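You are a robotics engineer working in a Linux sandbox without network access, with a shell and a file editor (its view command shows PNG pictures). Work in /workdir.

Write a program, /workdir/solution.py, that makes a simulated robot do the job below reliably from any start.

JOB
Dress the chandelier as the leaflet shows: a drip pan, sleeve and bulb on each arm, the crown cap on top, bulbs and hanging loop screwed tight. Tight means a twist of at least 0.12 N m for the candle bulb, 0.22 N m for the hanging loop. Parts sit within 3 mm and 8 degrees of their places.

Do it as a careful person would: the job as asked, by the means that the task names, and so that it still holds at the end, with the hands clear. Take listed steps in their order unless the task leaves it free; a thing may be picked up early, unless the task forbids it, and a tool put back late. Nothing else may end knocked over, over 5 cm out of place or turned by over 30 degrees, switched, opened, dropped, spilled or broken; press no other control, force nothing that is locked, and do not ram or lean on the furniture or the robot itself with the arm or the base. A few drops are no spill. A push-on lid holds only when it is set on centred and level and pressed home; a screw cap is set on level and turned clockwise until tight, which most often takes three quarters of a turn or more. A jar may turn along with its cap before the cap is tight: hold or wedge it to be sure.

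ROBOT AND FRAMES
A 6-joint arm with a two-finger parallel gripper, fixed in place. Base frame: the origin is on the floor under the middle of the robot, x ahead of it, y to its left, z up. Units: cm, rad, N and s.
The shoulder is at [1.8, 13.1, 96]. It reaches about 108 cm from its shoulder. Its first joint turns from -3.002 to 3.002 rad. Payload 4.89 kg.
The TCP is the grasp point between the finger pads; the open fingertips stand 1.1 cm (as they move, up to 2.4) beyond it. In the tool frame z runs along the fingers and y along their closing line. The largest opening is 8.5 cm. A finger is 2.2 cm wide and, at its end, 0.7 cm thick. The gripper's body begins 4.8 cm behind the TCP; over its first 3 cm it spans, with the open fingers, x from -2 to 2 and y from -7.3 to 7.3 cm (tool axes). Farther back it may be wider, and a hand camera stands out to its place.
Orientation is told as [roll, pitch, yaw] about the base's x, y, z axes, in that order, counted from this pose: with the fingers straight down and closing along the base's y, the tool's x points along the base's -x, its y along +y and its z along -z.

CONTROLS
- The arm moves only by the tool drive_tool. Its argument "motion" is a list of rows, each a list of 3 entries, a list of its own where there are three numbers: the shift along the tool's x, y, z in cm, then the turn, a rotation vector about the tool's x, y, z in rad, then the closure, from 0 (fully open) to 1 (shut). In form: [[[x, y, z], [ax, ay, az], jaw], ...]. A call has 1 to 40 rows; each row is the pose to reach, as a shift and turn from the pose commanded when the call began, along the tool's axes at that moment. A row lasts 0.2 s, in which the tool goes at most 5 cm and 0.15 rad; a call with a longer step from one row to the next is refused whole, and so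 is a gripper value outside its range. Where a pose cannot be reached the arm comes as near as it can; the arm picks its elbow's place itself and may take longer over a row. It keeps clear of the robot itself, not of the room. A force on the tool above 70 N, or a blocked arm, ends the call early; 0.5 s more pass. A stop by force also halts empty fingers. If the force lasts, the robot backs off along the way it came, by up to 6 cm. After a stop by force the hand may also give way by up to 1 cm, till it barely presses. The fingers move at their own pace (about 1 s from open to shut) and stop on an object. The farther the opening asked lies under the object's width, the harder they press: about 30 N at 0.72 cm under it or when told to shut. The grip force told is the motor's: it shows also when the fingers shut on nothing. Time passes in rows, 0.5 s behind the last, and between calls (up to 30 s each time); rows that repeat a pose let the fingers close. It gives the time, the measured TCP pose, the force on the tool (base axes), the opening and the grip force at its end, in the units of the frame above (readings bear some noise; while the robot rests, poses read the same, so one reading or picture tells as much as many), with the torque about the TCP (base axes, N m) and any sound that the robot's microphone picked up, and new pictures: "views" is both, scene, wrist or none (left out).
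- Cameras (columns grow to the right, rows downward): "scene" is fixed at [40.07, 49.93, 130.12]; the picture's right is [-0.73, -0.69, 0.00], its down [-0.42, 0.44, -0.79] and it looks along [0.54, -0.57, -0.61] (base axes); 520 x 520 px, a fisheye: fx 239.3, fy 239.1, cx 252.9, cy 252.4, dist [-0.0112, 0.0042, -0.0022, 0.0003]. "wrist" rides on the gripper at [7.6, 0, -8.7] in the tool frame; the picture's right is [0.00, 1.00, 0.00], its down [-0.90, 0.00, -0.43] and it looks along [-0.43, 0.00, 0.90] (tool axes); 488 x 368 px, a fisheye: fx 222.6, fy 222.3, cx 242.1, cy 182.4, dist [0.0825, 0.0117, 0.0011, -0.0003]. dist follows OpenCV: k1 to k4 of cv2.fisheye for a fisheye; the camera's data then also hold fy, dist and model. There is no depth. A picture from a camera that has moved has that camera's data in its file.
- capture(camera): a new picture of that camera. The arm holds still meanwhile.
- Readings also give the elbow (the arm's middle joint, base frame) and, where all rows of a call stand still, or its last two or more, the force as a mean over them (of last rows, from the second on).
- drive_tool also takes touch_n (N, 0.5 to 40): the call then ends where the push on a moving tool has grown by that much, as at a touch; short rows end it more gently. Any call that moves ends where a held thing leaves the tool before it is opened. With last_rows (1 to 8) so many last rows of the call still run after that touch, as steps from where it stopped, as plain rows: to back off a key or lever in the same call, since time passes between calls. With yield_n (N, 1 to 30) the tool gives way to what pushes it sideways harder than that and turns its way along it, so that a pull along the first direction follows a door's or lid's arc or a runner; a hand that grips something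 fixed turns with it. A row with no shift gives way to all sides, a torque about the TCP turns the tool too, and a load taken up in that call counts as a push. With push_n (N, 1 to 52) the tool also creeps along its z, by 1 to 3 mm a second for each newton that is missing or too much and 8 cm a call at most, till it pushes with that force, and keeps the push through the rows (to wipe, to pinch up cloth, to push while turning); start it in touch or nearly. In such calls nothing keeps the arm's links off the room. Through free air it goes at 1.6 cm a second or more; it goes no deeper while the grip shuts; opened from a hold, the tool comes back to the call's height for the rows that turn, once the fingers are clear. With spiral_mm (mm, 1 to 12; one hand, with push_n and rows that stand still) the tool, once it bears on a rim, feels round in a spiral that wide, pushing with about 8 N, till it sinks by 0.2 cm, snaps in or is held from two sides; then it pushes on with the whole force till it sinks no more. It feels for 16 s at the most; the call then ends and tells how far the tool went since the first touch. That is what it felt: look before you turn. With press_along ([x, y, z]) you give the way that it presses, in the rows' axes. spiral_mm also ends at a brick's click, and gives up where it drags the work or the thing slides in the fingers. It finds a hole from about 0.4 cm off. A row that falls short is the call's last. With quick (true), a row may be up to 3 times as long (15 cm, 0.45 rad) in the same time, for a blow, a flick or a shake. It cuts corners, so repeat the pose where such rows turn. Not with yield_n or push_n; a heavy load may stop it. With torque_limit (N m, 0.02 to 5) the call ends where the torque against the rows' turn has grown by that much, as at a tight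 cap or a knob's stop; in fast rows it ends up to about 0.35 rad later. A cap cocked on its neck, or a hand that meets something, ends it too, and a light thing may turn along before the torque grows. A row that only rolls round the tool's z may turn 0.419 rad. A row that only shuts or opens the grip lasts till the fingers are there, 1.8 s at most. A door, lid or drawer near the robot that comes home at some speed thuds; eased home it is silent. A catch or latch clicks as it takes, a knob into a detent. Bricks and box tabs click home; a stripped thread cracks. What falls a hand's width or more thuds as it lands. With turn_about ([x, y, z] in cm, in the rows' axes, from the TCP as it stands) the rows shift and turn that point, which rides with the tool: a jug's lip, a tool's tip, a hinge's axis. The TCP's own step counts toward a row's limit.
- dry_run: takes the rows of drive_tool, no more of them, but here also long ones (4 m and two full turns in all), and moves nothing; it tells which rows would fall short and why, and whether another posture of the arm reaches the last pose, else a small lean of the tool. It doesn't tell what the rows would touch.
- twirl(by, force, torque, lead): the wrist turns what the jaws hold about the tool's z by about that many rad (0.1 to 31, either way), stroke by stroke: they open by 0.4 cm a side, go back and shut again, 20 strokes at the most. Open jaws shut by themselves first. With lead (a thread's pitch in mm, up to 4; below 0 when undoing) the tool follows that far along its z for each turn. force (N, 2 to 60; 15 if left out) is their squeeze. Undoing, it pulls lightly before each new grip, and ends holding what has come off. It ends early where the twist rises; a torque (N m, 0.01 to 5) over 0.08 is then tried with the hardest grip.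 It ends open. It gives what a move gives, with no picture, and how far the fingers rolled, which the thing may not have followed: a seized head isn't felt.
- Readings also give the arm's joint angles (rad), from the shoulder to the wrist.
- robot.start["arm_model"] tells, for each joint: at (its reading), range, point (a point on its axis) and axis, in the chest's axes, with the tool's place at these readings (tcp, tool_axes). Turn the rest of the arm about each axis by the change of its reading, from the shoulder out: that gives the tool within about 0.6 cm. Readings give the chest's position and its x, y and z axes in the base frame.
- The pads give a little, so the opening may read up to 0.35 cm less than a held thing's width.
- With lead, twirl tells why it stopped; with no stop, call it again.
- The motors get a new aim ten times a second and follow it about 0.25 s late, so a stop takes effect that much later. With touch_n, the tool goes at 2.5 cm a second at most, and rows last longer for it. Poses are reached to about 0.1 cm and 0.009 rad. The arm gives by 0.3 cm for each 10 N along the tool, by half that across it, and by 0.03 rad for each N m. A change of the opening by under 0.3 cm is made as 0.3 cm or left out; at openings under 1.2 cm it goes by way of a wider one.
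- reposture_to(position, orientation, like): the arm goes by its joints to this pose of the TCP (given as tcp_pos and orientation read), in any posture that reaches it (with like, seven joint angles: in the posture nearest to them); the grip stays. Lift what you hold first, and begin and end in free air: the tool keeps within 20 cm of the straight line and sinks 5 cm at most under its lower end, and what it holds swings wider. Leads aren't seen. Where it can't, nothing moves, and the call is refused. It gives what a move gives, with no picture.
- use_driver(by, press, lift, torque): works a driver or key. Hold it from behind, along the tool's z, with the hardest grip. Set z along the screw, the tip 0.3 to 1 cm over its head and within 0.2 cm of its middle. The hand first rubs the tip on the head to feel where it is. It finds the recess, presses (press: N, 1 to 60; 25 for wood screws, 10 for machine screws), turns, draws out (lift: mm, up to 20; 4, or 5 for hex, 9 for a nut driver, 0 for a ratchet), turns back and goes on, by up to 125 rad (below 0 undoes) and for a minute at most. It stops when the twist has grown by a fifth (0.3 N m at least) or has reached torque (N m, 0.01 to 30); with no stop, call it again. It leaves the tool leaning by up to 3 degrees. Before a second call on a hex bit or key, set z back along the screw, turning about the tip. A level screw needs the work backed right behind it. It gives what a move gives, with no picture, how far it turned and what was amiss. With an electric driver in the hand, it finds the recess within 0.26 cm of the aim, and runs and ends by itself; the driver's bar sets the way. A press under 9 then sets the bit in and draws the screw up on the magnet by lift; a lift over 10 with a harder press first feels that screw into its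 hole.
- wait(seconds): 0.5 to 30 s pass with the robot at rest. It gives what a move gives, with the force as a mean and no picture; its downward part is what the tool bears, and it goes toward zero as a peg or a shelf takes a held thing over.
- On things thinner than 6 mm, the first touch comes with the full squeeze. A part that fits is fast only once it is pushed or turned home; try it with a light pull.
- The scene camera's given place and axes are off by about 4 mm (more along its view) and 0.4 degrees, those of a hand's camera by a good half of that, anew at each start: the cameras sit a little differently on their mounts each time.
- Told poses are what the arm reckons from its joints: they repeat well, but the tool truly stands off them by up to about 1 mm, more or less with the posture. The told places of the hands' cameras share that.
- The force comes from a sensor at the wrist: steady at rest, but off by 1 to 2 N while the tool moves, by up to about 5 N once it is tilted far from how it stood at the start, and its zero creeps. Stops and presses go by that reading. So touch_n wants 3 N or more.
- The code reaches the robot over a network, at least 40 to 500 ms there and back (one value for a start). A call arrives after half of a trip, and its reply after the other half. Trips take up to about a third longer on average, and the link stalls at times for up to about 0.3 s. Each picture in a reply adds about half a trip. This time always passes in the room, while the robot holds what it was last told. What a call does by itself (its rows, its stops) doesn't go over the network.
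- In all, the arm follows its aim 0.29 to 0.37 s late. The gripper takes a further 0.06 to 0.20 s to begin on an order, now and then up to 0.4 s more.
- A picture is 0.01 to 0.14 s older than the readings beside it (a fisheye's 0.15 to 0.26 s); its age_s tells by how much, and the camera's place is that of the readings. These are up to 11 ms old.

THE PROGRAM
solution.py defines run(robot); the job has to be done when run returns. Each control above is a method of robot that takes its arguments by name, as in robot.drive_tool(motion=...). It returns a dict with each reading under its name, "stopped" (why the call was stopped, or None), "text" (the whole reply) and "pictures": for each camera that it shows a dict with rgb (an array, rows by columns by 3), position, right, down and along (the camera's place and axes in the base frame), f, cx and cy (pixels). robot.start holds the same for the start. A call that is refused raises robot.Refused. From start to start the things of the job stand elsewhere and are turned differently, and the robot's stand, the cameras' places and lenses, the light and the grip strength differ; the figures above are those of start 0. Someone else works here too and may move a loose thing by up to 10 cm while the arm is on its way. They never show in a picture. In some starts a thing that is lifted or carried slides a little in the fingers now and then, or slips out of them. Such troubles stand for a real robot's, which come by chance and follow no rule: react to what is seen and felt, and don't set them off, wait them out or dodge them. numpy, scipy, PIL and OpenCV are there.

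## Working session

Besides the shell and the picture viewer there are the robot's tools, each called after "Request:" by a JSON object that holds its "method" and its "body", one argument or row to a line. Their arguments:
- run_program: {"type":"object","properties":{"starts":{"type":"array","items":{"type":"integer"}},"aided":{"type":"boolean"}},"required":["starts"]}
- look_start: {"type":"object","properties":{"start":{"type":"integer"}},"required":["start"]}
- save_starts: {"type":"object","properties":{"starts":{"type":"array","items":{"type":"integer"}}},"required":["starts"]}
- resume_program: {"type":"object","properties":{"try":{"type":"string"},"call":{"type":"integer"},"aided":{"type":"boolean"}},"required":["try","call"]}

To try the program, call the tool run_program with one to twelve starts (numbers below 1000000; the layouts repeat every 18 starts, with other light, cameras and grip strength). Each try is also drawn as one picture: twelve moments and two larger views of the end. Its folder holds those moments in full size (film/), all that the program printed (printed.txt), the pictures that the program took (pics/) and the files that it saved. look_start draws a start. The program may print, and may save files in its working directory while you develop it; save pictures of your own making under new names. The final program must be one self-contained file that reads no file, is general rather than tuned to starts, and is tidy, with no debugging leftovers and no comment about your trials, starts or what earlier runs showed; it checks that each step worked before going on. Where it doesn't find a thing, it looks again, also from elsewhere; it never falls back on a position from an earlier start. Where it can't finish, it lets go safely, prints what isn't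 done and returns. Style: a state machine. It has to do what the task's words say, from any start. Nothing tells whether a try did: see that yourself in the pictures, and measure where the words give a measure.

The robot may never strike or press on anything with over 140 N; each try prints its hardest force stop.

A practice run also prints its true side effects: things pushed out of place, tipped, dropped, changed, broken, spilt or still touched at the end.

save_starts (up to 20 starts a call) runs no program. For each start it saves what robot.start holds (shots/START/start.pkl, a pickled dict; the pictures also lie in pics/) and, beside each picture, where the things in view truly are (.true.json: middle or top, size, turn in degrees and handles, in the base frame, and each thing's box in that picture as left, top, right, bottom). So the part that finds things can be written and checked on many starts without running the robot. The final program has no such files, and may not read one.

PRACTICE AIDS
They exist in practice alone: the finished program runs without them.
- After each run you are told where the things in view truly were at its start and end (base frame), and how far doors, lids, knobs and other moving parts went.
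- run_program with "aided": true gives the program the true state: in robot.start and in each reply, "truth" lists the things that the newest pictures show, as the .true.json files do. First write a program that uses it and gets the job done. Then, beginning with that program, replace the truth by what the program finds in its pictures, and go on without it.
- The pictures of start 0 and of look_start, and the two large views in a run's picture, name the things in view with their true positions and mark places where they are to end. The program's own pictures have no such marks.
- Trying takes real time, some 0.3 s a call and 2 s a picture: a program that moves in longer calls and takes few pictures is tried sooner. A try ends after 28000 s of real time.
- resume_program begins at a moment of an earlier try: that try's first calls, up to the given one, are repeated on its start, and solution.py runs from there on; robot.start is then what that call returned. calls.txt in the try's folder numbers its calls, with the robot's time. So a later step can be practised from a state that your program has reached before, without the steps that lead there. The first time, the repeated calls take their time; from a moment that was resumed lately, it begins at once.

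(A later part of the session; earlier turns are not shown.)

```bash
cd /workdir/dev; cat src/10_head.py src/20_hand.py src/30_shapes.py
```

```text
"""Dresses a four-light chandelier: drip pans, sleeves, bulbs, crown cap, hanging loop, in the leaflet's order.

The wrist camera surveys the table and calibrates itself on the chandelier. Each part is then measured, picked,
measured again in the hand, put on and checked; bulbs and loop are turned until the wrist feels them tight.
Lengths are in cm, angles in rad, all in the base frame unless a name says otherwise.
"""
import copy
import itertools
import math
from collections import namedtuple
from dataclasses import dataclass

import cv2
import numpy as np
from scipy.spatial import cKDTree
from scipy.spatial.transform import Rotation

UP = np.array([0., 0., 1.])
TABLE = 74.0


# ---------------------------------------------------------------- geometry

def unit(v):
    return v / np.linalg.norm(v, axis=-1, keepdims=True)


def heading(angle):
    return np.array([math.cos(angle), math.sin(angle), 0.])


def bearing(v):
    return math.atan2(v[1], v[0])


def turn(vector):
    return Rotation.from_rotvec(vector).as_matrix()


def turn_of(matrix):
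    return Rotation.from_matrix(matrix).as_rotvec()


def axes(z, x):
    """The frame with this z axis whose x axis is nearest to x."""
    z = unit(np.asarray(z, float))
    x = unit(x - z * (x @ z))
    return np.column_stack([x, np.cross(z, x), z])


def shortest_turn(a, b):
    """The rotation that takes direction a to direction b."""
    normal = np.cross(a, b)
    sine = np.linalg.norm(normal)
    return turn(normal / max(sine, 1e-9) * math.atan2(sine, a @ b))


def hand_axes(azimuth, tilt=0., roll=0.):
    """Tool axes: the camera looks toward azimuth, the fingers swing that way by tilt, and the jaws slope by roll."""
    angles = np.stack(np.broadcast_arrays(roll, -tilt, azimuth), -1)
    return Rotation.from_euler('xyz', angles).as_matrix() * (-1, 1, -1)


class Pose(namedtuple('Pose', 'p R')):
    """A place p and axes R (as columns), or a whole array of them."""

    @staticmethod
    def stack(poses):
        return Pose(np.array([a.p for a in poses]), np.array([a.R for a in poses]))

    def at(self, index):
        return Pose(self.p[index], self.R[index])

    def __mul__(self, other):
        return Pose(self.p + (self.R @ other.p[..., None])[..., 0], self.R @ other.R)

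    def inverse(self):
        return Pose(-self.R.T @ self.p, self.R.T)

    def apply(self, points):
        return points @ self.R.T + self.p

    def moved(self, shift):
        p = self.p + shift
        return Pose(p, np.broadcast_to(self.R, p.shape + (3,)).copy())

    def turned(self, rotation, about):
        return Pose(about + rotation @ (self.p - about), rotation @ self.R)

    def blend(self, other, share):
        return Pose(self.p + share * (other.p - self.p), self.R @ turn(share * turn_of(self.R.T @ other.R)))

    def gap(self, other):
        """Distance and angle to another pose."""
        return np.linalg.norm(other.p - self.p), np.linalg.norm(turn_of(self.R.T @ other.R))


def along(poses, step, angle):
    """The straight legs between poses, cut into pieces no longer than step and angle; without the first pose."""
    cut = []
    for a, b in zip(poses, poses[1:]):
        distance, swing = a.gap(b)
        n = max(1, math.ceil(distance / step), math.ceil(swing / angle))
        cut += [a.blend(b, i / n) for i in range(1, n)] + [b]
    return cut


class Kinematics:
    """Closed-form model of the six-joint arm, sized from the robot's own description."""
    LIVE = [0, 1, 3, 4, 5, 6]
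    # The number and radius of the spheres along upper arm, elbow, forearm and the three wrist housings.
    LINKS = [(6, 7.), (2, 7.), (13, 6.4), (5, 4.7), (6, 4.7), (6, 4.5)]
    RADII = np.concatenate([[radius] * count for count, radius in LINKS])
    NEAR_HAND = np.s_[17:23]        # those of them that the hand and its camera can fold back onto

    def __init__(self, start):
        model = start['arm_model']
        point, axis = np.array(model['point'])[self.LIVE], np.array(model['axis'])[self.LIVE]
        self.low, self.high = np.array(model['range'])[self.LIVE].T
        self.origin = np.array(start['chest position']) + point[0]

        def across(v):
            return np.linalg.norm(v - axis[1] * (v @ axis[1]))
        wrist = point[4] + axis[4] * ((point[5] - point[4]) @ axis[4])
        self.upper, self.fore = across(point[2] - point[1]), across(point[3] - point[2])
        self.side = (wrist - point[0]) @ axis[1]
        self.link = across(wrist - point[3])
        self.hand = np.linalg.norm(np.array(model['tcp']) - wrist)

    def chain(self, q):
        """For joint angles (n, 6): the tool's poses, and the centres (n, m, 3) of the spheres that enclose the arm."""
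        zero = np.zeros(len(q))
        out = np.stack([np.cos(q[:, 0]), np.sin(q[:, 0]), zero], 1)
        side = np.stack([-out[:, 1], out[:, 0], zero], 1)

        def lean(a):
            return out * np.sin(a)[:, None] + UP * np.cos(a)[:, None]
        pitch = q[:, 1] + q[:, 2] - q[:, 3]
        elbow = self.origin + self.upper * lean(q[:, 1])
        end = elbow + self.fore * lean(q[:, 1] + q[:, 2])
        link = lean(pitch + np.pi / 2)
        knee = end + self.side * side
        wrist = knee + self.link * link
        z = lean(pitch + np.pi) * np.sin(q[:, 4:5]) + side * np.cos(q[:, 4:5])
        x = -link * np.cos(q[:, 5:]) - np.cross(z, link) * np.sin(q[:, 5:])
        links = [((self.origin + elbow) / 2 + 13.8 * side, elbow + 13.8 * side), (elbow + 10 * side, elbow + 4 * side),
                 (elbow + .6 * side, end + .6 * side + 1.4 * unit(end - elbow)), (end, knee),
                 (knee - 3.5 * link, wrist), (wrist - 3.5 * z, wrist + 12 * z)]
        centres = np.hstack([np.linspace(a, b, count, axis=1) for (a, b), (count, _) in zip(links, self.LINKS)])
        return Pose(wrist + self.hand * z, np.stack([x, np.cross(z, x), z], 2)), centres

    def solve(self, poses):
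        """Joint angles (n, 6) for poses, and how far (rad) each stays from limits and singular postures."""
        p, R = poses.p.reshape(-1, 3), poses.R.reshape(-1, 3, 3)
        x, z = R[:, :, 0], R[:, :, 2]
        w = p - self.hand * z - self.origin
        flat = np.maximum(np.hypot(w[:, 0], w[:, 1]), self.side + 1e-6)
        q1 = np.arctan2(w[:, 1], w[:, 0]) - np.arcsin(self.side / flat)
        out = np.stack([np.cos(q1), np.sin(q1), 0 * q1], 1)
        q5 = np.arccos(np.clip(z[:, 1] * out[:, 0] - z[:, 0] * out[:, 1], -1, 1))
        pitch = np.arctan2(-(z * out).sum(1), -z[:, 2])
        link = out * np.cos(pitch)[:, None] - UP * np.sin(pitch)[:, None]
        q6 = np.arctan2(-(x * np.cross(z, link)).sum(1), -(x * link).sum(1))
        w = w - self.link * link
        r, h = (w * out).sum(1), w[:, 2]
        bend = (r * r + h * h - self.upper ** 2 - self.fore ** 2) / (2 * self.upper * self.fore)
        q3 = np.arccos(np.clip(bend, -1, 1))
        q2 = np.arctan2(r, h) - np.arctan2(self.fore * np.sin(q3), self.upper + self.fore * np.cos(q3))
        q = np.stack([q1, q2, q3, q2 + q3 - pitch, q5, q6], 1)
        slack = np.minimum(q - self.low, self.high - q).min(1) - .04
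        return q, np.minimum.reduce([slack, q3 - .15, 2.55 - q3, q5 - .35, np.pi - .35 - q5])

    def outward(self, point):
        """The azimuth in which the arm points when the hand is over this point."""
        w = point[:2] - self.origin[:2]
        return bearing(w) - math.asin(min(1., self.side / np.linalg.norm(w)))


# ---------------------------------------------------------------- the hand

OPEN = 8.5
PAD = 1.1           # half the width of a finger pad


def fingertip(opening):
    """How far the fingertips stand beyond the TCP; the linkage pushes them out as it closes."""
    return math.sqrt(5.71 ** 2 - (opening / 2 - .54) ** 2) - 3.19


def hand_boxes(opening):
    """Boxes (n, 2, 3: low and high corner) that enclose the gripper and its camera, in the tool frame."""
    h, tip = opening / 2, fingertip(opening)
    wide = 6.4 + .12 * opening
    finger = [[(-PAD, h, tip - 1.6), (PAD, h + .8, tip)],
              [(-1.3, h, tip - 4.2), (1.3, h + 1.45, tip - 1.6)],
              [(-2, h, -4.8), (2, h + 3.2, tip - 4)],
              [(-1.45, h, -4.8), (1.45, (h + 3.2 + wide) / 2, -3.1)]]
    mirrored = [[(a[0], -b[1], a[2]), (b[0], -a[1], b[2])] for a, b in finger]
    body = [[(-2, -h - 2.8, -9.9), (2, h + 2.8, -4.8)],
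            [(-1.45, -wide, -9.9), (1.45, wide, -4.8)],
            [(-5.9, -2.2, -12.8), (3.3, 2.2, -6.4)],
            [(3.3, -1., -13.2), (7., 1., -10.5)],
            [(6.3, -1.6, -12.2), (10.2, 1.6, -8.2)]]
    return np.array(finger + mirrored + body)


def hand_gap(poses, opening, spheres):
    """How far the hand stays from some spheres in each of a row of poses, up to a few cm."""
    gap, boxes, middles = np.full(len(poses.p), 3.), hand_boxes(opening), poses.p - 4 * poses.R[:, :, 2]
    spheres = spheres[((spheres[:, :3] > middles.min(0) - 17) & (spheres[:, :3] < middles.max(0) + 17)).all(1)]
    local = np.float32(spheres[:, :3]) @ np.float32(poses.R) - np.float32(poses.p[:, None] @ poses.R)
    x, y, z = local[..., 0], local[..., 1], local[..., 2]
    pose, sphere = np.nonzero((abs(x - 2) < 11) & (abs(y) < 10.5) & (abs(z + 5.5) < 11))
    x, y, z = (abs(v[pose, sphere] - np.float32((low + high) / 2)[:, None]) - np.float32((high - low) / 2)[:, None]
               for v, (low, high) in zip((x, y, z), boxes.T))
    outside = np.sqrt(np.maximum(x, 0) ** 2 + np.maximum(y, 0) ** 2 + np.maximum(z, 0) ** 2)
    np.minimum.at(gap, pose, (outside + np.minimum(np.maximum(np.maximum(x, y), z), 0)).min(0) - spheres[sphere, 3])
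    return gap
# ---------------------------------------------------------------- the things

def lathe(*profile, at=(0, 0)):
    """Points on the surface of revolution with these (radius, height) corners."""
    a = np.linspace(0, 2 * np.pi, 40, endpoint=False)
    return np.vstack([np.column_stack([at[0] + r * np.cos(a), at[1] + r * np.sin(a), 0 * a + z]) for r, z in profile])


def corners(low, high):
    return np.array(list(itertools.product(*zip(low, high))), float)


def hoop(radius, z, size, n):
    """Spheres (rows of x, y, z, radius) round a level circle."""
    return np.array([[*(radius * heading(2 * np.pi * i / n))[:2], z, size] for i in range(n)])


def beads(*path):
    """Overlapping spheres along a path of (x, y, z, radius)."""
    path = np.array(path, float)
    return np.vstack([np.linspace(a, b, 2 + int(np.linalg.norm((b - a)[:3]) / min(a[3], b[3])), endpoint=False)
                      for a, b in zip(path, path[1:])] + [path[-1:]])


def slab(length, width, top, size):
    """Spheres that fill a plate up to its top."""
    x, y = (np.linspace(size * .8 - s / 2, s / 2 - size * .8, round(s / size / 1.3)) for s in (length, width))
    return np.array([[a, b, top - size * .85, size] for a in x for b in y])


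def placed(pose, spheres):
    return np.column_stack([pose.apply(spheres[:, :3]), spheres[:, 3]])


def fourfold(spheres):
    return np.vstack([placed(Pose(np.zeros(3), turn(UP * i * np.pi / 2)), spheres) for i in range(4)])


# A shape has convex pieces, each with its colour, for its outline; spheres for clearance; and its ways of resting.
# A part's own z is its axis, and its origin is the end that goes on first.
@dataclass(eq=False)
class Shape:
    name: str
    pieces: list
    spheres: np.ndarray
    rests: list


UPRIGHT = Pose(np.zeros(3), np.eye(3))
UPTURNED = Pose(UP * 1.53, turn([np.pi, 0, 0]))


def lying(middle, height, droop=0.):
    """Resting along x, with the axis at this height at its middle."""
    R = turn([0, np.pi / 2 + droop, 0]) @ turn(UP * np.pi / 2)
    return Pose(UP * height - R @ (UP * middle), R)


GLASS = [(.9, 2.2), (1.42, 3.3), (1.68, 4.3), (1.74, 5.15), (1.66, 6.1), (1.42, 7.2), (.92, 8.5), (.28, 9.6), (.1, 9.7)]
RING = placed(Pose(UP * 3.9, turn([np.pi / 2, 0, 0])), hoop(1.695, 0, .385, 32))
BALL = np.array([heading(i * 2.4) * math.sqrt(1 - z * z) + UP * z for i, z in enumerate(np.linspace(-1, 1, 60))])

PAN = Shape('drip pan', [('bronze', lathe((1.2, 0), (2.8, .88), (2.8, 1.55)))],
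            np.vstack([hoop(2.4, 1.2, .45, 24), hoop(1.6, .55, .5, 14)]), [UPRIGHT, UPTURNED])
SLEEVE = Shape('candle sleeve', [('pale', lathe((1.26, 0), (1.26, 7.12)))],
               np.vstack([beads((0, 0, 1.2, 1.28), (0, 0, 5.9, 1.28)), hoop(.9, 6.8, .38, 10), hoop(.9, .3, .38, 10)]),
               [UPRIGHT, lying(3.55, 1.2)])
BULB = Shape('candle bulb', [('white', lathe(*GLASS)), ('white', lathe((.85, 1.5), (.9, 2.3))),
                             ('pale', lathe((.25, 0), (.53, .4), (.53, 1.6)))],
             beads((0, 0, .5, .58), (0, 0, 1.3, .6), (0, 0, 2.2, 1.05), (0, 0, 3.5, 1.45), (0, 0, 5.15, 1.75),
                   (0, 0, 7, 1.42), (0, 0, 8.4, .92), (0, 0, 9.3, .42)), [lying(4.85, 1.73)])
CAP = Shape('crown cap', [('bronze', lathe((2.36, 0), (2.36, .9), (.9, 1.5)))],
            np.vstack([hoop(1.98, .48, .47, 20), hoop(1.1, .9, .55, 10)]), [UPRIGHT, UPTURNED])
LOOP = Shape('hanging loop', [('pale', lathe((1.4, 0), (1.4, .9), (1.15, 1.55), (.7, 2.2))),
                              ('pale', (RING[:, None, :3] + .385 * BALL).reshape(-1, 3))],
             np.vstack([RING, hoop(.97, .45, .47, 10), [[0, 0, 1.15, 1.2]]]), [lying(3., 1., .227)])
ORDER = [PAN] * 4 + [SLEEVE] * 4 + [BULB] * 4 + [CAP, LOOP]

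SOCKET_RADIUS, SOCKET_TOP, STUD_TOP = 14., 15.88, 25.92
SOCKET = Shape('socket', [('dark', lathe((.9, 8.78), (.9, SOCKET_TOP)))],
               np.vstack([beads((0, 0, 9.4, .95), (0, 0, SOCKET_TOP - .9, .95)), hoop(.6, SOCKET_TOP - .3, .35, 8)]), [])
STUD = Shape('stud', [('brass', lathe((.47, 23.3), (.47, STUD_TOP)))], beads((0, 0, 23.5, .5), (0, 0, STUD_TOP - .4, .5)), [])
SOCKETS = Shape('sockets', [('dark', SOCKET.pieces[0][1] + SOCKET_RADIUS * heading(i * np.pi / 2)) for i in range(4)],
                fourfold(SOCKET.spheres + (SOCKET_RADIUS, 0, 0, 0)), [UPRIGHT])
DIAGONAL = Pose(np.zeros(3), turn(UP * np.pi / 4))
ARM = [(2.4, 6), (3.4, 7), (4.65, 7.3), (5.7, 6.55), (8.2, 4), (9.5, 3), (11, 2.6), (12.5, 3.05), (13.4, 4.2), (14, 6.3), (14, 8)]
WIRE = [(7.4, 4.9), (6.5, 7.85), (5.9, 11.1), (5.4, 18.1), (4.9, 20.4), (3.75, 21.7), (2.3, 22.1)]
BRANCH = np.vstack([beads(*((r, 0, z, .48) for r, z in ARM)), beads(*((r, 0, z, .45) for r, z in WIRE)),
                    hoop(.8, 8.4, .45, 8) + (SOCKET_RADIUS, 0, 0, 0), [[6.9, 0, .75, .58]]])
STEM = np.vstack([beads((0, 0, 1, 1.7), (0, 0, 6, 2.1)), hoop(2, 7.4, .7, 14), beads((0, 0, 8, .9), (0, 0, 21, .9)),
                  hoop(1.3, 22.5, .85, 10), hoop(1.3, 21.6, .85, 10)])
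CHANDELIER = Shape('chandelier', SOCKETS.pieces + STUD.pieces + [('dark', DIAGONAL.apply(corners((-6, -6, 0), (6, 6, .6))))],
                   np.vstack([SOCKETS.spheres, STUD.spheres, fourfold(BRANCH), STEM, placed(DIAGONAL, slab(12, 12, .85, .6))]),
                   [UPRIGHT])

BLOCK = Shape('bulb block', [('wood', corners((-14, -3, 0), (14, 3, 2.6)))],
              np.vstack([slab(28, 6, 2.6, .65), slab(28, 6, 1.4, .65)]), [UPRIGHT])
BOARD = Shape('peg board', [('wood', corners((-14, -3, 0), (14, 3, 1.2)))],
              np.vstack([slab(28, 6, 1.2, .65)] + [[[x, 0, 2.1, .75]] for x in (-11, -3.65, 3.65, 11)]), [UPRIGHT])
LEANING = Pose(np.array([0, 9.1, 12.7]), turn([.947, 0, 0]))
LEAFLET = Shape('leaflet', [('white', LEANING.apply(corners((-20.9, -15.6, -.1), (20.9, 15.6, 0)))),
                            ('white', corners((-20.9, 0, 0), (20.9, 18.2, .1)))],
                np.vstack([placed(LEANING, slab(42.4, 31.8, .4, 1.4)), beads((-20, 2, 0, 1.3), (-20, 17.5, 0, 1.3)),
                           beads((20, 2, 0, 1.3), (20, 17.5, 0, 1.3))]), [UPRIGHT])


def station(height, tilt=0.):
    return Pose(UP * height, turn([tilt, 0, 0]))


# A grip closes across the z axis of a frame in the part, centred on its origin unless aside says otherwise. Its pitch,
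# in degrees, is the angle between the fingers and this axis, positive with the camera low: best, least and greatest.
# Skew is how many degrees the pads may be off parallel to it.
# A part goes onto the chandelier only in a firm grip; the others serve to move it out of a corner.
Grip = namedtuple('Grip', 'frame width best least most firm skew aside', defaults=(False, 0., 0.))
EYE = station(3.9, -1.798)
GRIPS = {PAN: [Grip(station(1.3), 5.55, 0, 0, 48, True), Grip(station(.35, np.pi), 5.55, 45, 0, 50)],
         SLEEVE: [Grip(station(6.), 2.5, 10, 0, 150, True, 7), Grip(station(4.4), 2.5, 45, 30, 150, True, 7)],
         BULB: [Grip(station(5.15), 3.45, 45, 0, 150, True), Grip(station(7.2), 3.3, 90, 25, 150),
                Grip(station(3.2), 3.3, 90, 25, 150), Grip(station(.3), 1.3, 90, 60, 155)],
         CAP: [Grip(station(.7), 4.7, 0, 0, 30, True), Grip(station(.3, np.pi), 4.7, 48, 0, 55)],
         LOOP: [Grip(station(.7), 2.6, 68, 60, 155, True), Grip(station(.3), 2.8, 110, 60, 160, skew=15),
                Grip(EYE, 4.15, 0, 0, 30), Grip(EYE, 1.45, 0, 0, 30, aside=1.4), Grip(EYE, 1.45, 0, 0, 30, aside=-1.4)]}
HOOK = Grip(station(6.9), 2.5, 0, 0, 40)        # a sleeve by its very end, to lengthen the hand

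# An upturned part topples right way up when it is set on edge, tilted by no more than this.
TOPPLES = {PAN: 1.32, CAP: 1.05}

# How a part is mounted: what shows of its post; and the heights of its origin above the table where it meets the
# post, below which it is surely on, where it comes to rest, and where it ends.
Mount = namedtuple('Mount', 'post entry caught rest home')
SLEEVED = Shape('sleeved socket', [('pale', lathe((1.26, 9.4), (1.26, 16.27)))], SOCKET.spheres, [])
CAPPED = Shape('capped stud', STUD.pieces + [('bronze', CAP.pieces[0][1] + UP * 23.27)], STUD.spheres, [])
MOUNTS = {PAN: Mount(SOCKET, SOCKET_TOP, 13., 8.8, 8.8),
          SLEEVE: Mount(SOCKET, SOCKET_TOP, 12.5, 9.15, 9.15),
          BULB: Mount(SLEEVED, 16.3, 15.95, 15.55, 14.85),
          CAP: Mount(STUD, STUD_TOP, 23.9, 23.27, 23.27),
          LOOP: Mount(CAPPED, STUD_TOP, 25.78, 25.6, 24.7)}

# How a part is screwed: the height on it that the fingertips reach down to, its width there, the openings that hold
# and clear it, the hand's tilts in degrees, the thread's lead per turn, and the twist in N m that it is given.
Thread = namedtuple('Thread', 'height width holding clearing tilts lead twist')
NOTCHES = 144       # steps of the hand in one turn
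THREADS = {BULB: Thread(3.9, 3.45, 2.8, 5., (0, 8, 16, 24, 32, 40), .25, .19),
           LOOP: Thread(2.75, .77, 0., 5.5, (0,), .15, .38)}
```

```bash
cd /workdir/dev; cat src/40_view.py src/50_world.py
```

```text
# ---------------------------------------------------------------- seeing

# Colours as (brightness, its spread, blueness, its spread), in log ratios to the table's blue.
COLOURS = {'table': (-.1, .4, 0., .085), 'dark': (-.95, .27, -.28, .12), 'bronze': (-.1, .28, -.53, .055),
           'pale': (.12, .25, -.39, .055), 'white': (.62, .17, -.32, .09), 'wood': (.15, .3, -.76, .08),
           'brass': (0., .4, -1.25, .25)}
# How a colour's outline shows, going outward: as weights of lighter, darker, bluer and less blue.
CONTRAST = {'dark': (1, 0, 0, 0), 'white': (0, .6, 1, 0), 'brass': (0, 0, .7, 0), 'wood': (0, 0, 1.2, 0),
            'pale': (.3, .35, 1.6, 1.2), 'bronze': (.3, .3, 1.6, .6)}
ANY_CONTRAST = (1.6, 1.6, 1.6, 1.6)         # for a part in the air, which may be in shade or before anything
ON_TABLE = (1., 1., .005, 1e-4, 1e-4, 1.)

# Match is the share of the visible outline that lies on an edge; seen counts the views by the share that they show.
Fit = namedtuple('Fit', 'pose match seen')


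class Edges(namedtuple('Edges', 'points normals offset good seen')):
    """Outline points, their normals in pixels per cm, the offsets and strengths of their edges, and the share in sight."""

    def slope(self, centre, frame):
        """How many pixels each point moves outward for shifts along, and turns about, the axes of frame."""
        return np.hstack([self.normals @ frame, np.cross(self.points - centre, self.normals) @ frame])


class View:
    """One picture with its camera. Pixels that the hand covers are never used."""

    def __init__(self, picture, blue=None, tool=None, opening=OPEN):
        self.told = Pose(np.array(picture['position'], float), axes(picture['along'], np.array(picture['right'], float)))
        self.camera, self.tool = self.told, tool
        self.focal, self.centre = np.array([picture['f'], picture['fy']]), np.array([picture['cx'], picture['cy']])
        self.lens = np.append(np.array(picture['dist'])[::-1], 1.)
        rgb = picture['rgb'].astype(np.float32) + 4
        smooth = cv2.GaussianBlur(rgb, (0, 0), .9)
        self.blue = self.table_colour(smooth, blue)
        self.rgb = cv2.GaussianBlur(rgb, (0, 0), .6) / self.blue
        ratio = np.log(smooth / self.blue)
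        self.light, self.tint = ratio.mean(2), ratio[..., 2] - ratio[..., 0]
        self.free = np.zeros(self.light.shape, np.uint8)
        cv2.circle(self.free, tuple(int(c) for c in self.centre), int(self.focal[0] * 1.13), 1, -1)
        self.free[:2] = self.free[-2:] = self.free[:, :2] = self.free[:, -2:] = 0
        if tool is not None:
            for low, high in hand_boxes(opening)[:-2]:
                edges = np.linspace(corners(low, high), corners(low, high)[:, None], 6).reshape(-1, 3)
                cv2.fillConvexPoly(self.free, cv2.convexHull(self.pixels(tool.apply(edges)).astype(np.int32)), 0)
            self.free = cv2.erode(self.free, np.ones((5, 5), np.uint8))

    @staticmethod
    def table_colour(rgb, known):
        red, green, blue = np.moveaxis(rgb[::2, ::2], 2, 0)
        tint = np.log(blue / red)
        bluish = (green > 45) & (green > 1.06 * red) & (tint > .11)
        if known is not None:
            bluish &= abs(tint - math.log(known[2] / known[0])) < .08
        if known is not None and bluish.mean() < .1 or not bluish.any():
            return known if known is not None else np.float32([100, 118, 132])
        return np.median(rgb[::2, ::2][bluish], 0)

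    def share(self, colour):
        """How likely each pixel is to show this colour; 'other' stands for all but the table's."""
        odds = {name: np.exp(-((self.light - a) / b) ** 2 / 2 - ((self.tint - c) / d) ** 2 / 2) for name, (a, b, c, d) in COLOURS.items()}
        total = sum(odds.values()) + .002
        odds.update(other=total - odds['table'], pale=odds['pale'] + .7 * odds['white'])
        return odds[colour] / total

    def pixels(self, points):
        local = (points - self.camera.p) @ self.camera.R
        off = np.hypot(local[..., 0], local[..., 1]) + 1e-9
        angle = np.minimum(np.arctan2(off, local[..., 2]), 1.7)
        return local[..., :2] * (angle * np.polyval(self.lens, angle * angle) / off)[..., None] * self.focal + self.centre

    @staticmethod
    def sample(image, pixels):
        return cv2.remap(image, pixels.astype(np.float32), None, cv2.INTER_LINEAR)

    def clear_of(self, spheres):
        """The mask of usable pixels that show none of these spheres."""
        mask = self.free.copy()
        sizes = 1.1 * spheres[:, 3] * self.focal[0] / np.linalg.norm(spheres[:, :3] - self.camera.p, axis=1) + 1
        for centre, size in zip(np.rint(self.pixels(spheres[:, :3])).astype(int).tolist(), np.rint(sizes).astype(int).tolist()):
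            cv2.circle(mask, centre, size, 0, -1)
        return mask

    def outline(self, shape, pose):
        """Points on a shape's outline, about two pixels apart, with their outward normals and their pieces' numbers."""
        eye, found = self.camera.p, []
        for piece in (pose.apply(cloud) for _, cloud in shape.pieces):
            local = (piece - eye) @ axes(piece.mean(0) - eye, np.array([1., .1, .01]))
            start = piece[cv2.convexHull((local[:, :2] / local[:, 2:]).astype(np.float32), returnPoints=False)[:, 0]]
            run = np.roll(start, -1, 0) - start
            normal = np.cross(unit(start + run - eye), unit(start - eye))
            reach = np.append(0, np.cumsum(np.linalg.norm(normal, axis=1)))
            place = np.interp(np.arange(0, reach[-1], max(2 / self.focal[0], reach[-1] / 160)), reach, np.arange(len(reach)))
            side = place.astype(int)
            found.append((start[side] + run[side] * (place - side)[:, None], unit(normal)[side], unit(normal)))
        points, normals = (np.vstack([f[i] for f in found]) for i in (0, 1))
        owner = np.repeat(np.arange(len(found)), [len(f[0]) for f in found])
        keep = np.ones(len(points), bool)
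        for i, (_, _, sides) in enumerate(found):
            keep &= (owner == i) | ((unit(points - eye) @ sides.T).max(1) > 1.5 / self.focal[0])
        return points[keep], normals[keep], owner[keep]

    def edges(self, shape, pose, mask, span, contrast=None):
        """The nearest good edge across a shape's outline, at each point of it that the mask leaves in sight."""
        points, normals, owner = self.outline(shape, pose)
        seen = self.sample(mask, self.pixels(points)[None])[0] > 0
        points, normals, owner = points[seen], normals[seen], owner[seen]
        if not seen.any():
            return Edges(points, normals, np.zeros(0), np.zeros(0), 0.)
        pixel = np.linalg.norm(points - self.camera.p, axis=1, keepdims=True) / self.focal[0]
        steps = np.arange(-math.ceil(2 * span) - 2., math.ceil(2 * span) + 3.)
        profile = self.sample(self.rgb, self.pixels(points[:, None] + steps[:, None] * (normals * pixel)[:, None]))
        rise = (profile[:, 2:] - profile[:, :-2]) / (profile.mean((1, 2), keepdims=True) + .2)
        light, tint = rise.mean(2), rise[..., 2] - rise[..., 0]
        expected = np.array([contrast or CONTRAST[colour] for colour, _ in shape.pieces])[owner]
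        strength = (np.maximum([light, -light, tint, -tint], 0) * expected.T[:, :, None]).sum(0)
        before, here, after = strength[:, :-2], strength[:, 1:-1], strength[:, 2:]
        offset = steps[2:-2] + np.clip((after - before) / (2 * np.maximum(2 * here - before - after, 1e-6)), -.5, .5)
        good = np.where((here >= before) & (here >= after), np.clip(here / .2 - .15, 0, 1), 0)
        best = np.arange(len(points)), (good * np.exp(-(offset / span) ** 2 / 2)).argmax(1)
        return Edges(points, normals / pixel, offset[best], good[best], seen.mean())


def settle(found, slopes, span, spread, change):
    """One robust least-squares step of some parameters toward the edges found, and how well the edges then match."""
    slope, prior = np.vstack(slopes), np.diag(np.array(spread, float) ** -2)
    offset, good = np.concatenate([e.offset for e in found]), np.concatenate([e.good for e in found])
    step = np.zeros(len(change))
    for _ in range(3):
        weighted = slope.T * (good / (1 + ((offset - slope @ step) * 1.6 / span) ** 2) ** 2 / span ** 2)
        step = np.linalg.solve(weighted @ slope + prior, weighted @ offset - prior @ change)
    return change + step, (good * np.exp(-(offset - slope @ step) ** 2 / 2)).sum() / (len(good) + 4)


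def fit(shape, pose, views, masks=None, spread=ON_TABLE, frame=np.eye(3), spans=(4, 3, 2, 1.5, 1, 1), contrast=None):
    """Moves a shape until its outline lies on the edges in the views.

    Spread is how far the pose may be off, as three shifts and three turns along the axes of frame."""
    middle, first, change = shape.spheres[:, :3].mean(0), pose, np.zeros(6)
    for span in spans:
        found = [view.edges(shape, pose, mask, span, contrast) for view, mask in zip(views, masks or [v.free for v in views])]
        change, match = settle(found, [e.slope(pose.apply(middle), frame) for e in found], span, spread, change)
        pose = first.turned(turn(frame @ change[3:]), first.apply(middle)).moved(frame @ change[:3])
    return Fit(pose, match, sum(e.seen for e in found))


def calibrate(pose, views):
    """Fits the chandelier and the camera's true seat on the hand together. Gives the fit and that seat."""
    first, change = pose, np.zeros(12)
    for span in (4, 3, 3, 2, 2, 1.5, 1, 1, 1):
        found = [view.edges(CHANDELIER, pose, view.free, span) for view in views]
        slopes = [np.hstack([e.slope(pose.p, np.eye(3)), -e.slope(*view.camera)]) for e, view in zip(found, views)]
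        change, match = settle(found, slopes, span, (1, 1, 1e-4, 1e-6, 1e-6, .1, .1, .1, .2, .0015, .0015, .0015), change)
        pose, seat = Pose(first.p + change[:3], turn(change[3:6]) @ first.R), Pose(change[6:9], turn(change[9:]))
        for view in views:
            view.camera = view.told * seat
    return Fit(pose, match, sum(e.seen for e in found)), seat


def fit_in_hand(shape, pose, view, margin):
    """Fits a held part. It counts as slid or swung between the pads if it then matches better by this margin."""
    tool = view.tool

    def loosely(start, spans):
        return fit(shape, start, [view], None, (.25, .1, .25, .02, .06, .02), tool.R, spans, ANY_CONTRAST)

    def merit(found):
        return (found.match - .35) * found.seen - np.dot(found.pose.gap(pose), (.03, .1))
    snug = fit(shape, pose, [view], None, (.12, .1, .15, .02, .025, .02), tool.R, (8, 6, 4, 3, 2, 1.5, 1, 1), ANY_CONTRAST)
    starts = [pose.turned(turn(tool.R[:, 1] * swing), tool.p).moved(tool.R @ (x, 0, z))
              for x, z, swing in itertools.product((-.9, -.45, 0, .45, .9), (-.7, 0, .7, 1.4), (-.3, -.15, 0, .15, .3))]
    rough = sorted((loosely(start, (8, 5, 3, 2)) for start in starts), key=merit)[-8:]
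    slid = max((loosely(found.pose, (2, 1.5, 1, 1)) for found in rough), key=merit)
    return slid if merit(slid) > merit(snug) + margin else snug._replace(pose=pose.blend(snug.pose, .6))


class Plan:
    """What the views show at a given height, laid out on a level grid and averaged."""

    def __init__(self, views, masks, low, high, cell):
        self.views, self.masks, self.low, self.cell = views, masks, np.array(low[:2]), cell
        self.grid = np.stack(np.meshgrid(*(np.arange(a, b, cell) for a, b in zip(low[:2], high[:2])), [0.]), -1)[:, :, 0]

    def layer(self, z, colour):
        """The mean share of a colour in each cell at height z; nearer views count more, and unseen cells get little."""
        points, share, total = self.grid + UP * z, .015, .1
        for view, mask in zip(self.views, self.masks):
            pixels = view.pixels(points)
            weight = View.sample(mask, pixels) * np.minimum(45 ** 2 / ((points - view.camera.p) ** 2).sum(2), 2)
            share, total = share + View.sample(view.share(colour), pixels) * weight, total + weight
        return np.float32(share / total)

    def search(self, shape, rest, z, yaws, floor, count, inside=None, colour=None):
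        """The best places for a resting shape, as poses, judged by its footprint at height z above the table."""
        spheres = placed(rest, shape.spheres)
        spheres = spheres[abs(spheres[:, 2] - z) < spheres[:, 3] + 1]
        n = int((np.linalg.norm(spheres[:, :2], axis=1) + spheres[:, 3]).max() / self.cell + 1.2 / self.cell)
        cells = np.stack(np.meshgrid(*[np.arange(-n, n + 1) * self.cell] * 2), -1)
        gap = (np.linalg.norm(cells[:, :, None] - spheres[:, :2], axis=3) - spheres[:, 3]).min(2).astype(np.float32)
        share = self.layer(TABLE + z, colour or shape.pieces[0][0])
        scores = []
        for yaw in yaws:
            turned = cv2.warpAffine(gap, cv2.getRotationMatrix2D((n, n), -math.degrees(yaw), 1), gap.shape, borderValue=9)
            body, border = (k.astype(np.float32) / k.sum() for k in (turned < -.05, abs(turned - .7) < .35))
            scores.append(cv2.filter2D(share, -1, body - .8 * border))
        score, which = np.max(scores, 0), np.argmax(scores, 0)
        peaks = (score > floor) & (score >= cv2.dilate(score, np.ones((int(2.4 / self.cell) | 1,) * 2, np.uint8)))
        if inside is not None:
            peaks[peaks] = inside(self.grid[peaks])
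        order = np.argsort(-score[peaks])[:count]
        return [Pose(p + UP * TABLE, turn(UP * yaws[i])) * rest for p, i in zip(self.grid[peaks][order], which[peaks][order])]
# ---------------------------------------------------------------- what is where

class Thing:
    def __init__(self, shape, pose):
        self.shape, self.pose = shape, pose
        self.slack = shape in THREADS       # it still has to be screwed tight

    @property
    def spheres(self):
        return placed(self.pose, self.shape.spheres)

    @property
    def middle(self):
        return self.spheres[:, :3].mean(0)

    @property
    def lowest(self):
        return (self.spheres[:, 2] - self.spheres[:, 3]).min()

    @property
    def upset(self):
        """It is a pan or the cap, and leans or lies upside down."""
        return self.shape in TOPPLES and self.pose.R[2, 2] < .985


def reversed_pose(shape, pose):
    """The pose of a lying part that is turned end for end."""
    return pose.turned(turn(UP * np.pi), pose.apply(UP * (shape.spheres[:, 2].max() + .4) / 2 + UP * .3 * (shape is BULB)))


def touching(a, b):
    """How far two sets of spheres stay apart; below zero where they overlap."""
    return (np.linalg.norm(a[:, None, :3] - b[:, :3], axis=2) - a[:, None, 3] - b[:, 3]).min()


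def largest_patch(cells, grain):
    """The largest connected patch among the marked cells, without what is thinner than grain; all cells if there is none."""
    count, labels, stats, _ = cv2.connectedComponentsWithStats(cv2.morphologyEx(np.uint8(cells), cv2.MORPH_OPEN, np.ones((grain, grain))))
    return labels == (1 + stats[1:, 4].argmax() if count > 1 else 0)


class World:
    """The table, the chandelier, the furnishings and the parts, as last seen."""
    SEARCHES = [(BULB, 0, 1.75, 15, .35), (PAN, 0, 1.1, 1, .25), (CAP, 0, 1., 1, .25),
                (SLEEVE, 0, 5., 1, .2), (SLEEVE, 1, 1.3, 12, .3), (LOOP, 0, 1., 24, .3)]

    def __init__(self):
        self.chandelier = self.table = self.half = None
        self.furnishings, self.loose, self.fitted = [], [], []
        self.failed = []        # tool poses in which taking or putting on a part went wrong
        self.fallen = False     # something has gone wrong, so that parts may lie in odd ways
        self.chance = np.random.default_rng(0)

    def failures(self, thing):
        return sum(np.linalg.norm(pose.p - thing.middle) < 6 for pose in self.failed)

    def things(self, *without):
        return [t for t in [self.chandelier] + self.furnishings + self.fitted + self.loose if t and t not in without]

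    def spheres(self, *without):
        return np.vstack([t.spheres for t in self.things(*without)] + [np.zeros((0, 4))])

    def posts(self, shape):
        """The points on the table under the posts that still lack a part of this shape."""
        spots = [SOCKET_RADIUS * heading(i * np.pi / 2) for i in range(4)] if ORDER.count(shape) > 1 else [np.zeros(3)]
        return [p for p in self.chandelier.pose.apply(np.array(spots))
                if not any(t.shape is shape and np.linalg.norm((t.pose.p - p)[:2]) < 3 for t in self.fitted)]

    def masks(self, views, things):
        """For each view the pixels that these things leave clear; the chandelier's flat foot hides nothing."""
        spheres = np.vstack([t.spheres[t.spheres[:, 2] > TABLE + .6] if t is self.chandelier else t.spheres for t in things])
        return [view.clear_of(spheres) for view in views]

    def sight(self, view, target, *without):
        """The pixels of a view in which nothing stands before the target, given as spheres."""
        spheres = self.spheres(*without)
        nearer = np.linalg.norm(spheres[:, :3] - view.camera.p, axis=1) < np.linalg.norm(target[:, :3] - view.camera.p, axis=1).mean()
        spheres = spheres[nearer & (spheres[:, 2] > target[:, 2].min())]
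        apart = (np.linalg.norm(spheres[:, None, :3] - target[:, :3], axis=2) - target[:, 3]).min(1) > .5
        return view.clear_of(spheres[apart])

    def on_table(self, points, margin=0.):
        return (abs((points - self.table.p) @ self.table.R)[..., :2] + margin < self.half).all(-1)

    def ground(self, point):
        """The height of the highest thing that may bear a part at this place."""
        x, y, _ = abs(self.chandelier.pose.inverse().apply(point))
        tops = [t.shape.pieces[0][1][:, 2].max() for t in self.furnishings
                if t.shape is not LEAFLET and (abs(t.pose.inverse().apply(point))[:2] < (15, 4)).all()]
        return TABLE + max(tops + [.75 * (x + y < 9.9)])

    def find_chandelier(self, views):
        plan = Plan(views, [v.free for v in views], (-60, -110), (120, 110), .5)
        fits = [fit(CHANDELIER, pose, views) for pose in plan.search(SOCKETS, UPRIGHT, 13, np.radians(np.arange(0, 90, 2)), .3, 4)]
        fits = [f for f in fits if f.match > .4 and f.seen > 1]
        if fits:
            self.chandelier = Thing(CHANDELIER, max(fits, key=lambda f: f.match).pose)
        return bool(fits)

    def find_furnishings(self, views):
        """The table's edges, the two wooden racks and the leaflet."""
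        centre, self.furnishings = self.chandelier.pose.p, []
        masks = self.masks(views, [self.chandelier] + self.fitted)
        plan = Plan(views, masks, centre - 85, centre + 85, .5)
        middle, size, angle = cv2.minAreaRect(np.float32(plan.grid[largest_patch(plan.layer(TABLE, 'table') > .4, 5)][:, :2]))
        back = heading(math.radians(angle + 90 * (size[0] > size[1])))
        self.table = Pose(np.array([*middle, TABLE]), axes(UP, np.cross(back, UP) * np.sign(back[:2] @ middle)))
        self.half = np.array([max(size), min(size)]) / 2
        for pose in plan.search(BLOCK, UPRIGHT, 2, np.radians(np.arange(0, 180, 5)), .42, 4, self.on_table):
            found, shape = max(((fit(s, pose, views, masks, spans=(6, 4, 3, 2, 1, 1)), s) for s in (BLOCK, BOARD)), key=lambda f: f[0].match)
            if found.match > .5 and all(t.shape is not shape for t in self.furnishings):
                self.furnishings.append(Thing(shape, found.pose))
        masks = self.masks(views, [self.chandelier] + self.fitted + self.furnishings)
        plan = Plan(views, masks, centre - 85, centre + 85, .5)
        yaws = bearing(self.table.R[:, 0]) + np.radians(np.arange(-60, 61, 3))
        fits = [fit(LEAFLET, pose, views, masks, (3, 3, .005, 1e-4, 1e-4, 1), spans=(12, 8, 6, 4, 3, 2, 1, 1))
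                for pose in plan.search(LEAFLET, UPRIGHT, 0, yaws, .4, 3, lambda p: self.on_table(p, 12), 'other')]
        self.furnishings += [Thing(LEAFLET, f.pose) for f in sorted(fits, key=lambda f: -f.match)[:1]]

    @staticmethod
    def measure(shape, pose, views, masks, **options):
        """Fits a resting part; one that stands on something else may stand at any height."""
        rise, lean = (.1, .01) if Thing(shape, pose).lowest > TABLE + .3 else (.005, 1e-4)
        return fit(shape, pose, views, masks, (1, 1, rise, lean, lean, 1 if abs(pose.R[2, 2]) < .9 else 1e-4),
                   contrast=ANY_CONTRAST if pose.p[2] > TABLE + 7 else None, **options)

    @staticmethod
    def measure_leaning(shape, pose, views, masks):
        """Fits a part that may have come to rest on something, at any slant."""
        def loosely(start, spans):
            return fit(shape, start, views, masks, (1, 1, 1, .4, .4, .4), spans=spans)
        middle = Thing(shape, pose).middle
        starts = [pose.turned(turn(slant * heading(i * np.pi / 2)), middle).moved(UP * rise)
                  for slant, rise, i in [(0, .7, 0), (0, 2.6, 0)] + [(.4, 1., i) for i in range(4)]]
        found = loosely(max((loosely(start, (5, 4, 3, 2)) for start in starts), key=lambda f: f.match).pose, (2, 1.5, 1, 1))
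        return found._replace(match=found.match - .1 - (Thing(shape, found.pose).lowest < TABLE - .5))

    def measure_nearby(self, thing, view):
        """Fits a resting part in a close picture; if it has rolled or been nudged, its surroundings are searched."""
        shape, masks = thing.shape, [self.sight(view, thing.spheres, thing)]
        found = self.measure(shape, thing.pose, [view], masks)
        if found.match > .65:
            return found
        others, yaws = self.spheres(thing), (-.35, 0, .35) if abs(thing.pose.R[2, 2]) < .9 else (0,)
        starts = [thing.pose.turned(turn(UP * yaw), thing.middle).moved((x, y, 0))
                  for x, y, yaw in itertools.product(np.arange(-2, 3), np.arange(-2, 3), yaws)]
        fits = [self.measure(shape, start, [view], masks, spans=(8, 6, 4, 3, 2, 1.5, 1, 1)) for start in starts]
        fits = [f for f in fits if f.match > max(.6, found.match + .15) and f.seen > .5]
        return max([found] + [f for f in fits if touching(placed(f.pose, shape.spheres), others) > -.8], key=lambda f: f.match)

    def measure_on_post(self, thing, views, highest=0.):
        """Fits a part that is on its post, where it may sit higher than thought, up to this height."""
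        shape, fits = thing.shape, []
        for rise in np.arange(0, max(highest - thing.pose.p[2], .1), .5):
            pose = thing.pose.moved(UP * rise)
            masks = [self.sight(view, placed(pose, shape.spheres), thing) for view in views]
            found = [fit(shape, pose, views, masks, (.08, .08, .2, .02, .02, .2 if shape is LOOP else 1e-4), contrast=contrast)
                     for contrast in (None, ANY_CONTRAST)]
            fits += [(f.match - .08 * (rise > 0) - (f.seen < .3), f) for f in found]
        return max(fits, key=lambda f: f[0])[1]

    def find_parts(self, views):
        """Looks for all parts that are not yet on the chandelier, and tells whether it found them.

        A part that stays missing keeps its last place, to be kept clear of and looked at from close by."""
        tall = [self.chandelier] + self.fitted + [t for t in self.furnishings if t.shape is LEAFLET]
        masks = self.masks(views, tall)
        reach = self.table.apply(corners((*-self.half, 0), (*self.half, 0)))
        plan, candidates = Plan(views, masks, reach.min(0) - 3, reach.max(0) + 3, .3), []
        before, self.loose, wanted = self.loose, [], list(ORDER)
        for thing in self.fitted:
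            wanted.remove(thing.shape)
        for shape, rest, z, turns, floor in (s for s in self.SEARCHES if s[0] in wanted):
            yaws = np.arange(turns) * (2 if shape is LOOP else 1) * np.pi / turns
            for pose in plan.search(shape, shape.rests[rest], z, yaws, floor, 24 if z > 3 else 12, lambda p: self.on_table(p, -1)):
                starts = [pose] + [reversed_pose(shape, pose)] * (shape is BULB) + [pose * UPTURNED] * (shape in TOPPLES and self.fallen)
                for start, lift in itertools.product(starts, {0., self.ground(Thing(shape, pose).middle) - TABLE}):
                    candidates.append((shape, self.measure(shape, start.moved(UP * lift), views, masks)))
        candidates += [(t.shape, self.measure(t.shape, t.pose, views, masks)) for t in before]

        def vacant(shape, found):
            return shape in wanted and touching(placed(found.pose, shape.spheres), self.spheres()) > -.8
        for threshold in (.72, .55):
            if threshold < .7:
                masks = self.masks(views, tall + self.loose)
                candidates = [(s, self.measure(s, f.pose, views, masks)) for s, f in candidates if s in wanted and f.match > .15]
                doubtful = sorted((c for c in candidates if self.fallen and vacant(*c)), key=lambda c: -c[1].match)[:12]
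                candidates += [(s, self.measure_leaning(s, f.pose, views, masks)) for s, f in doubtful]
            for shape, found in sorted(candidates, key=lambda c: -c[1].match):
                if found.match > threshold and found.seen > .8 and vacant(shape, found):
                    self.loose.append(Thing(shape, found.pose))
                    wanted.remove(shape)
        self.loose += [t for t in before if t.shape in wanted
                       and not any(np.linalg.norm(t.middle - new.middle) < 2 for new in self.loose)]
        return not wanted
```

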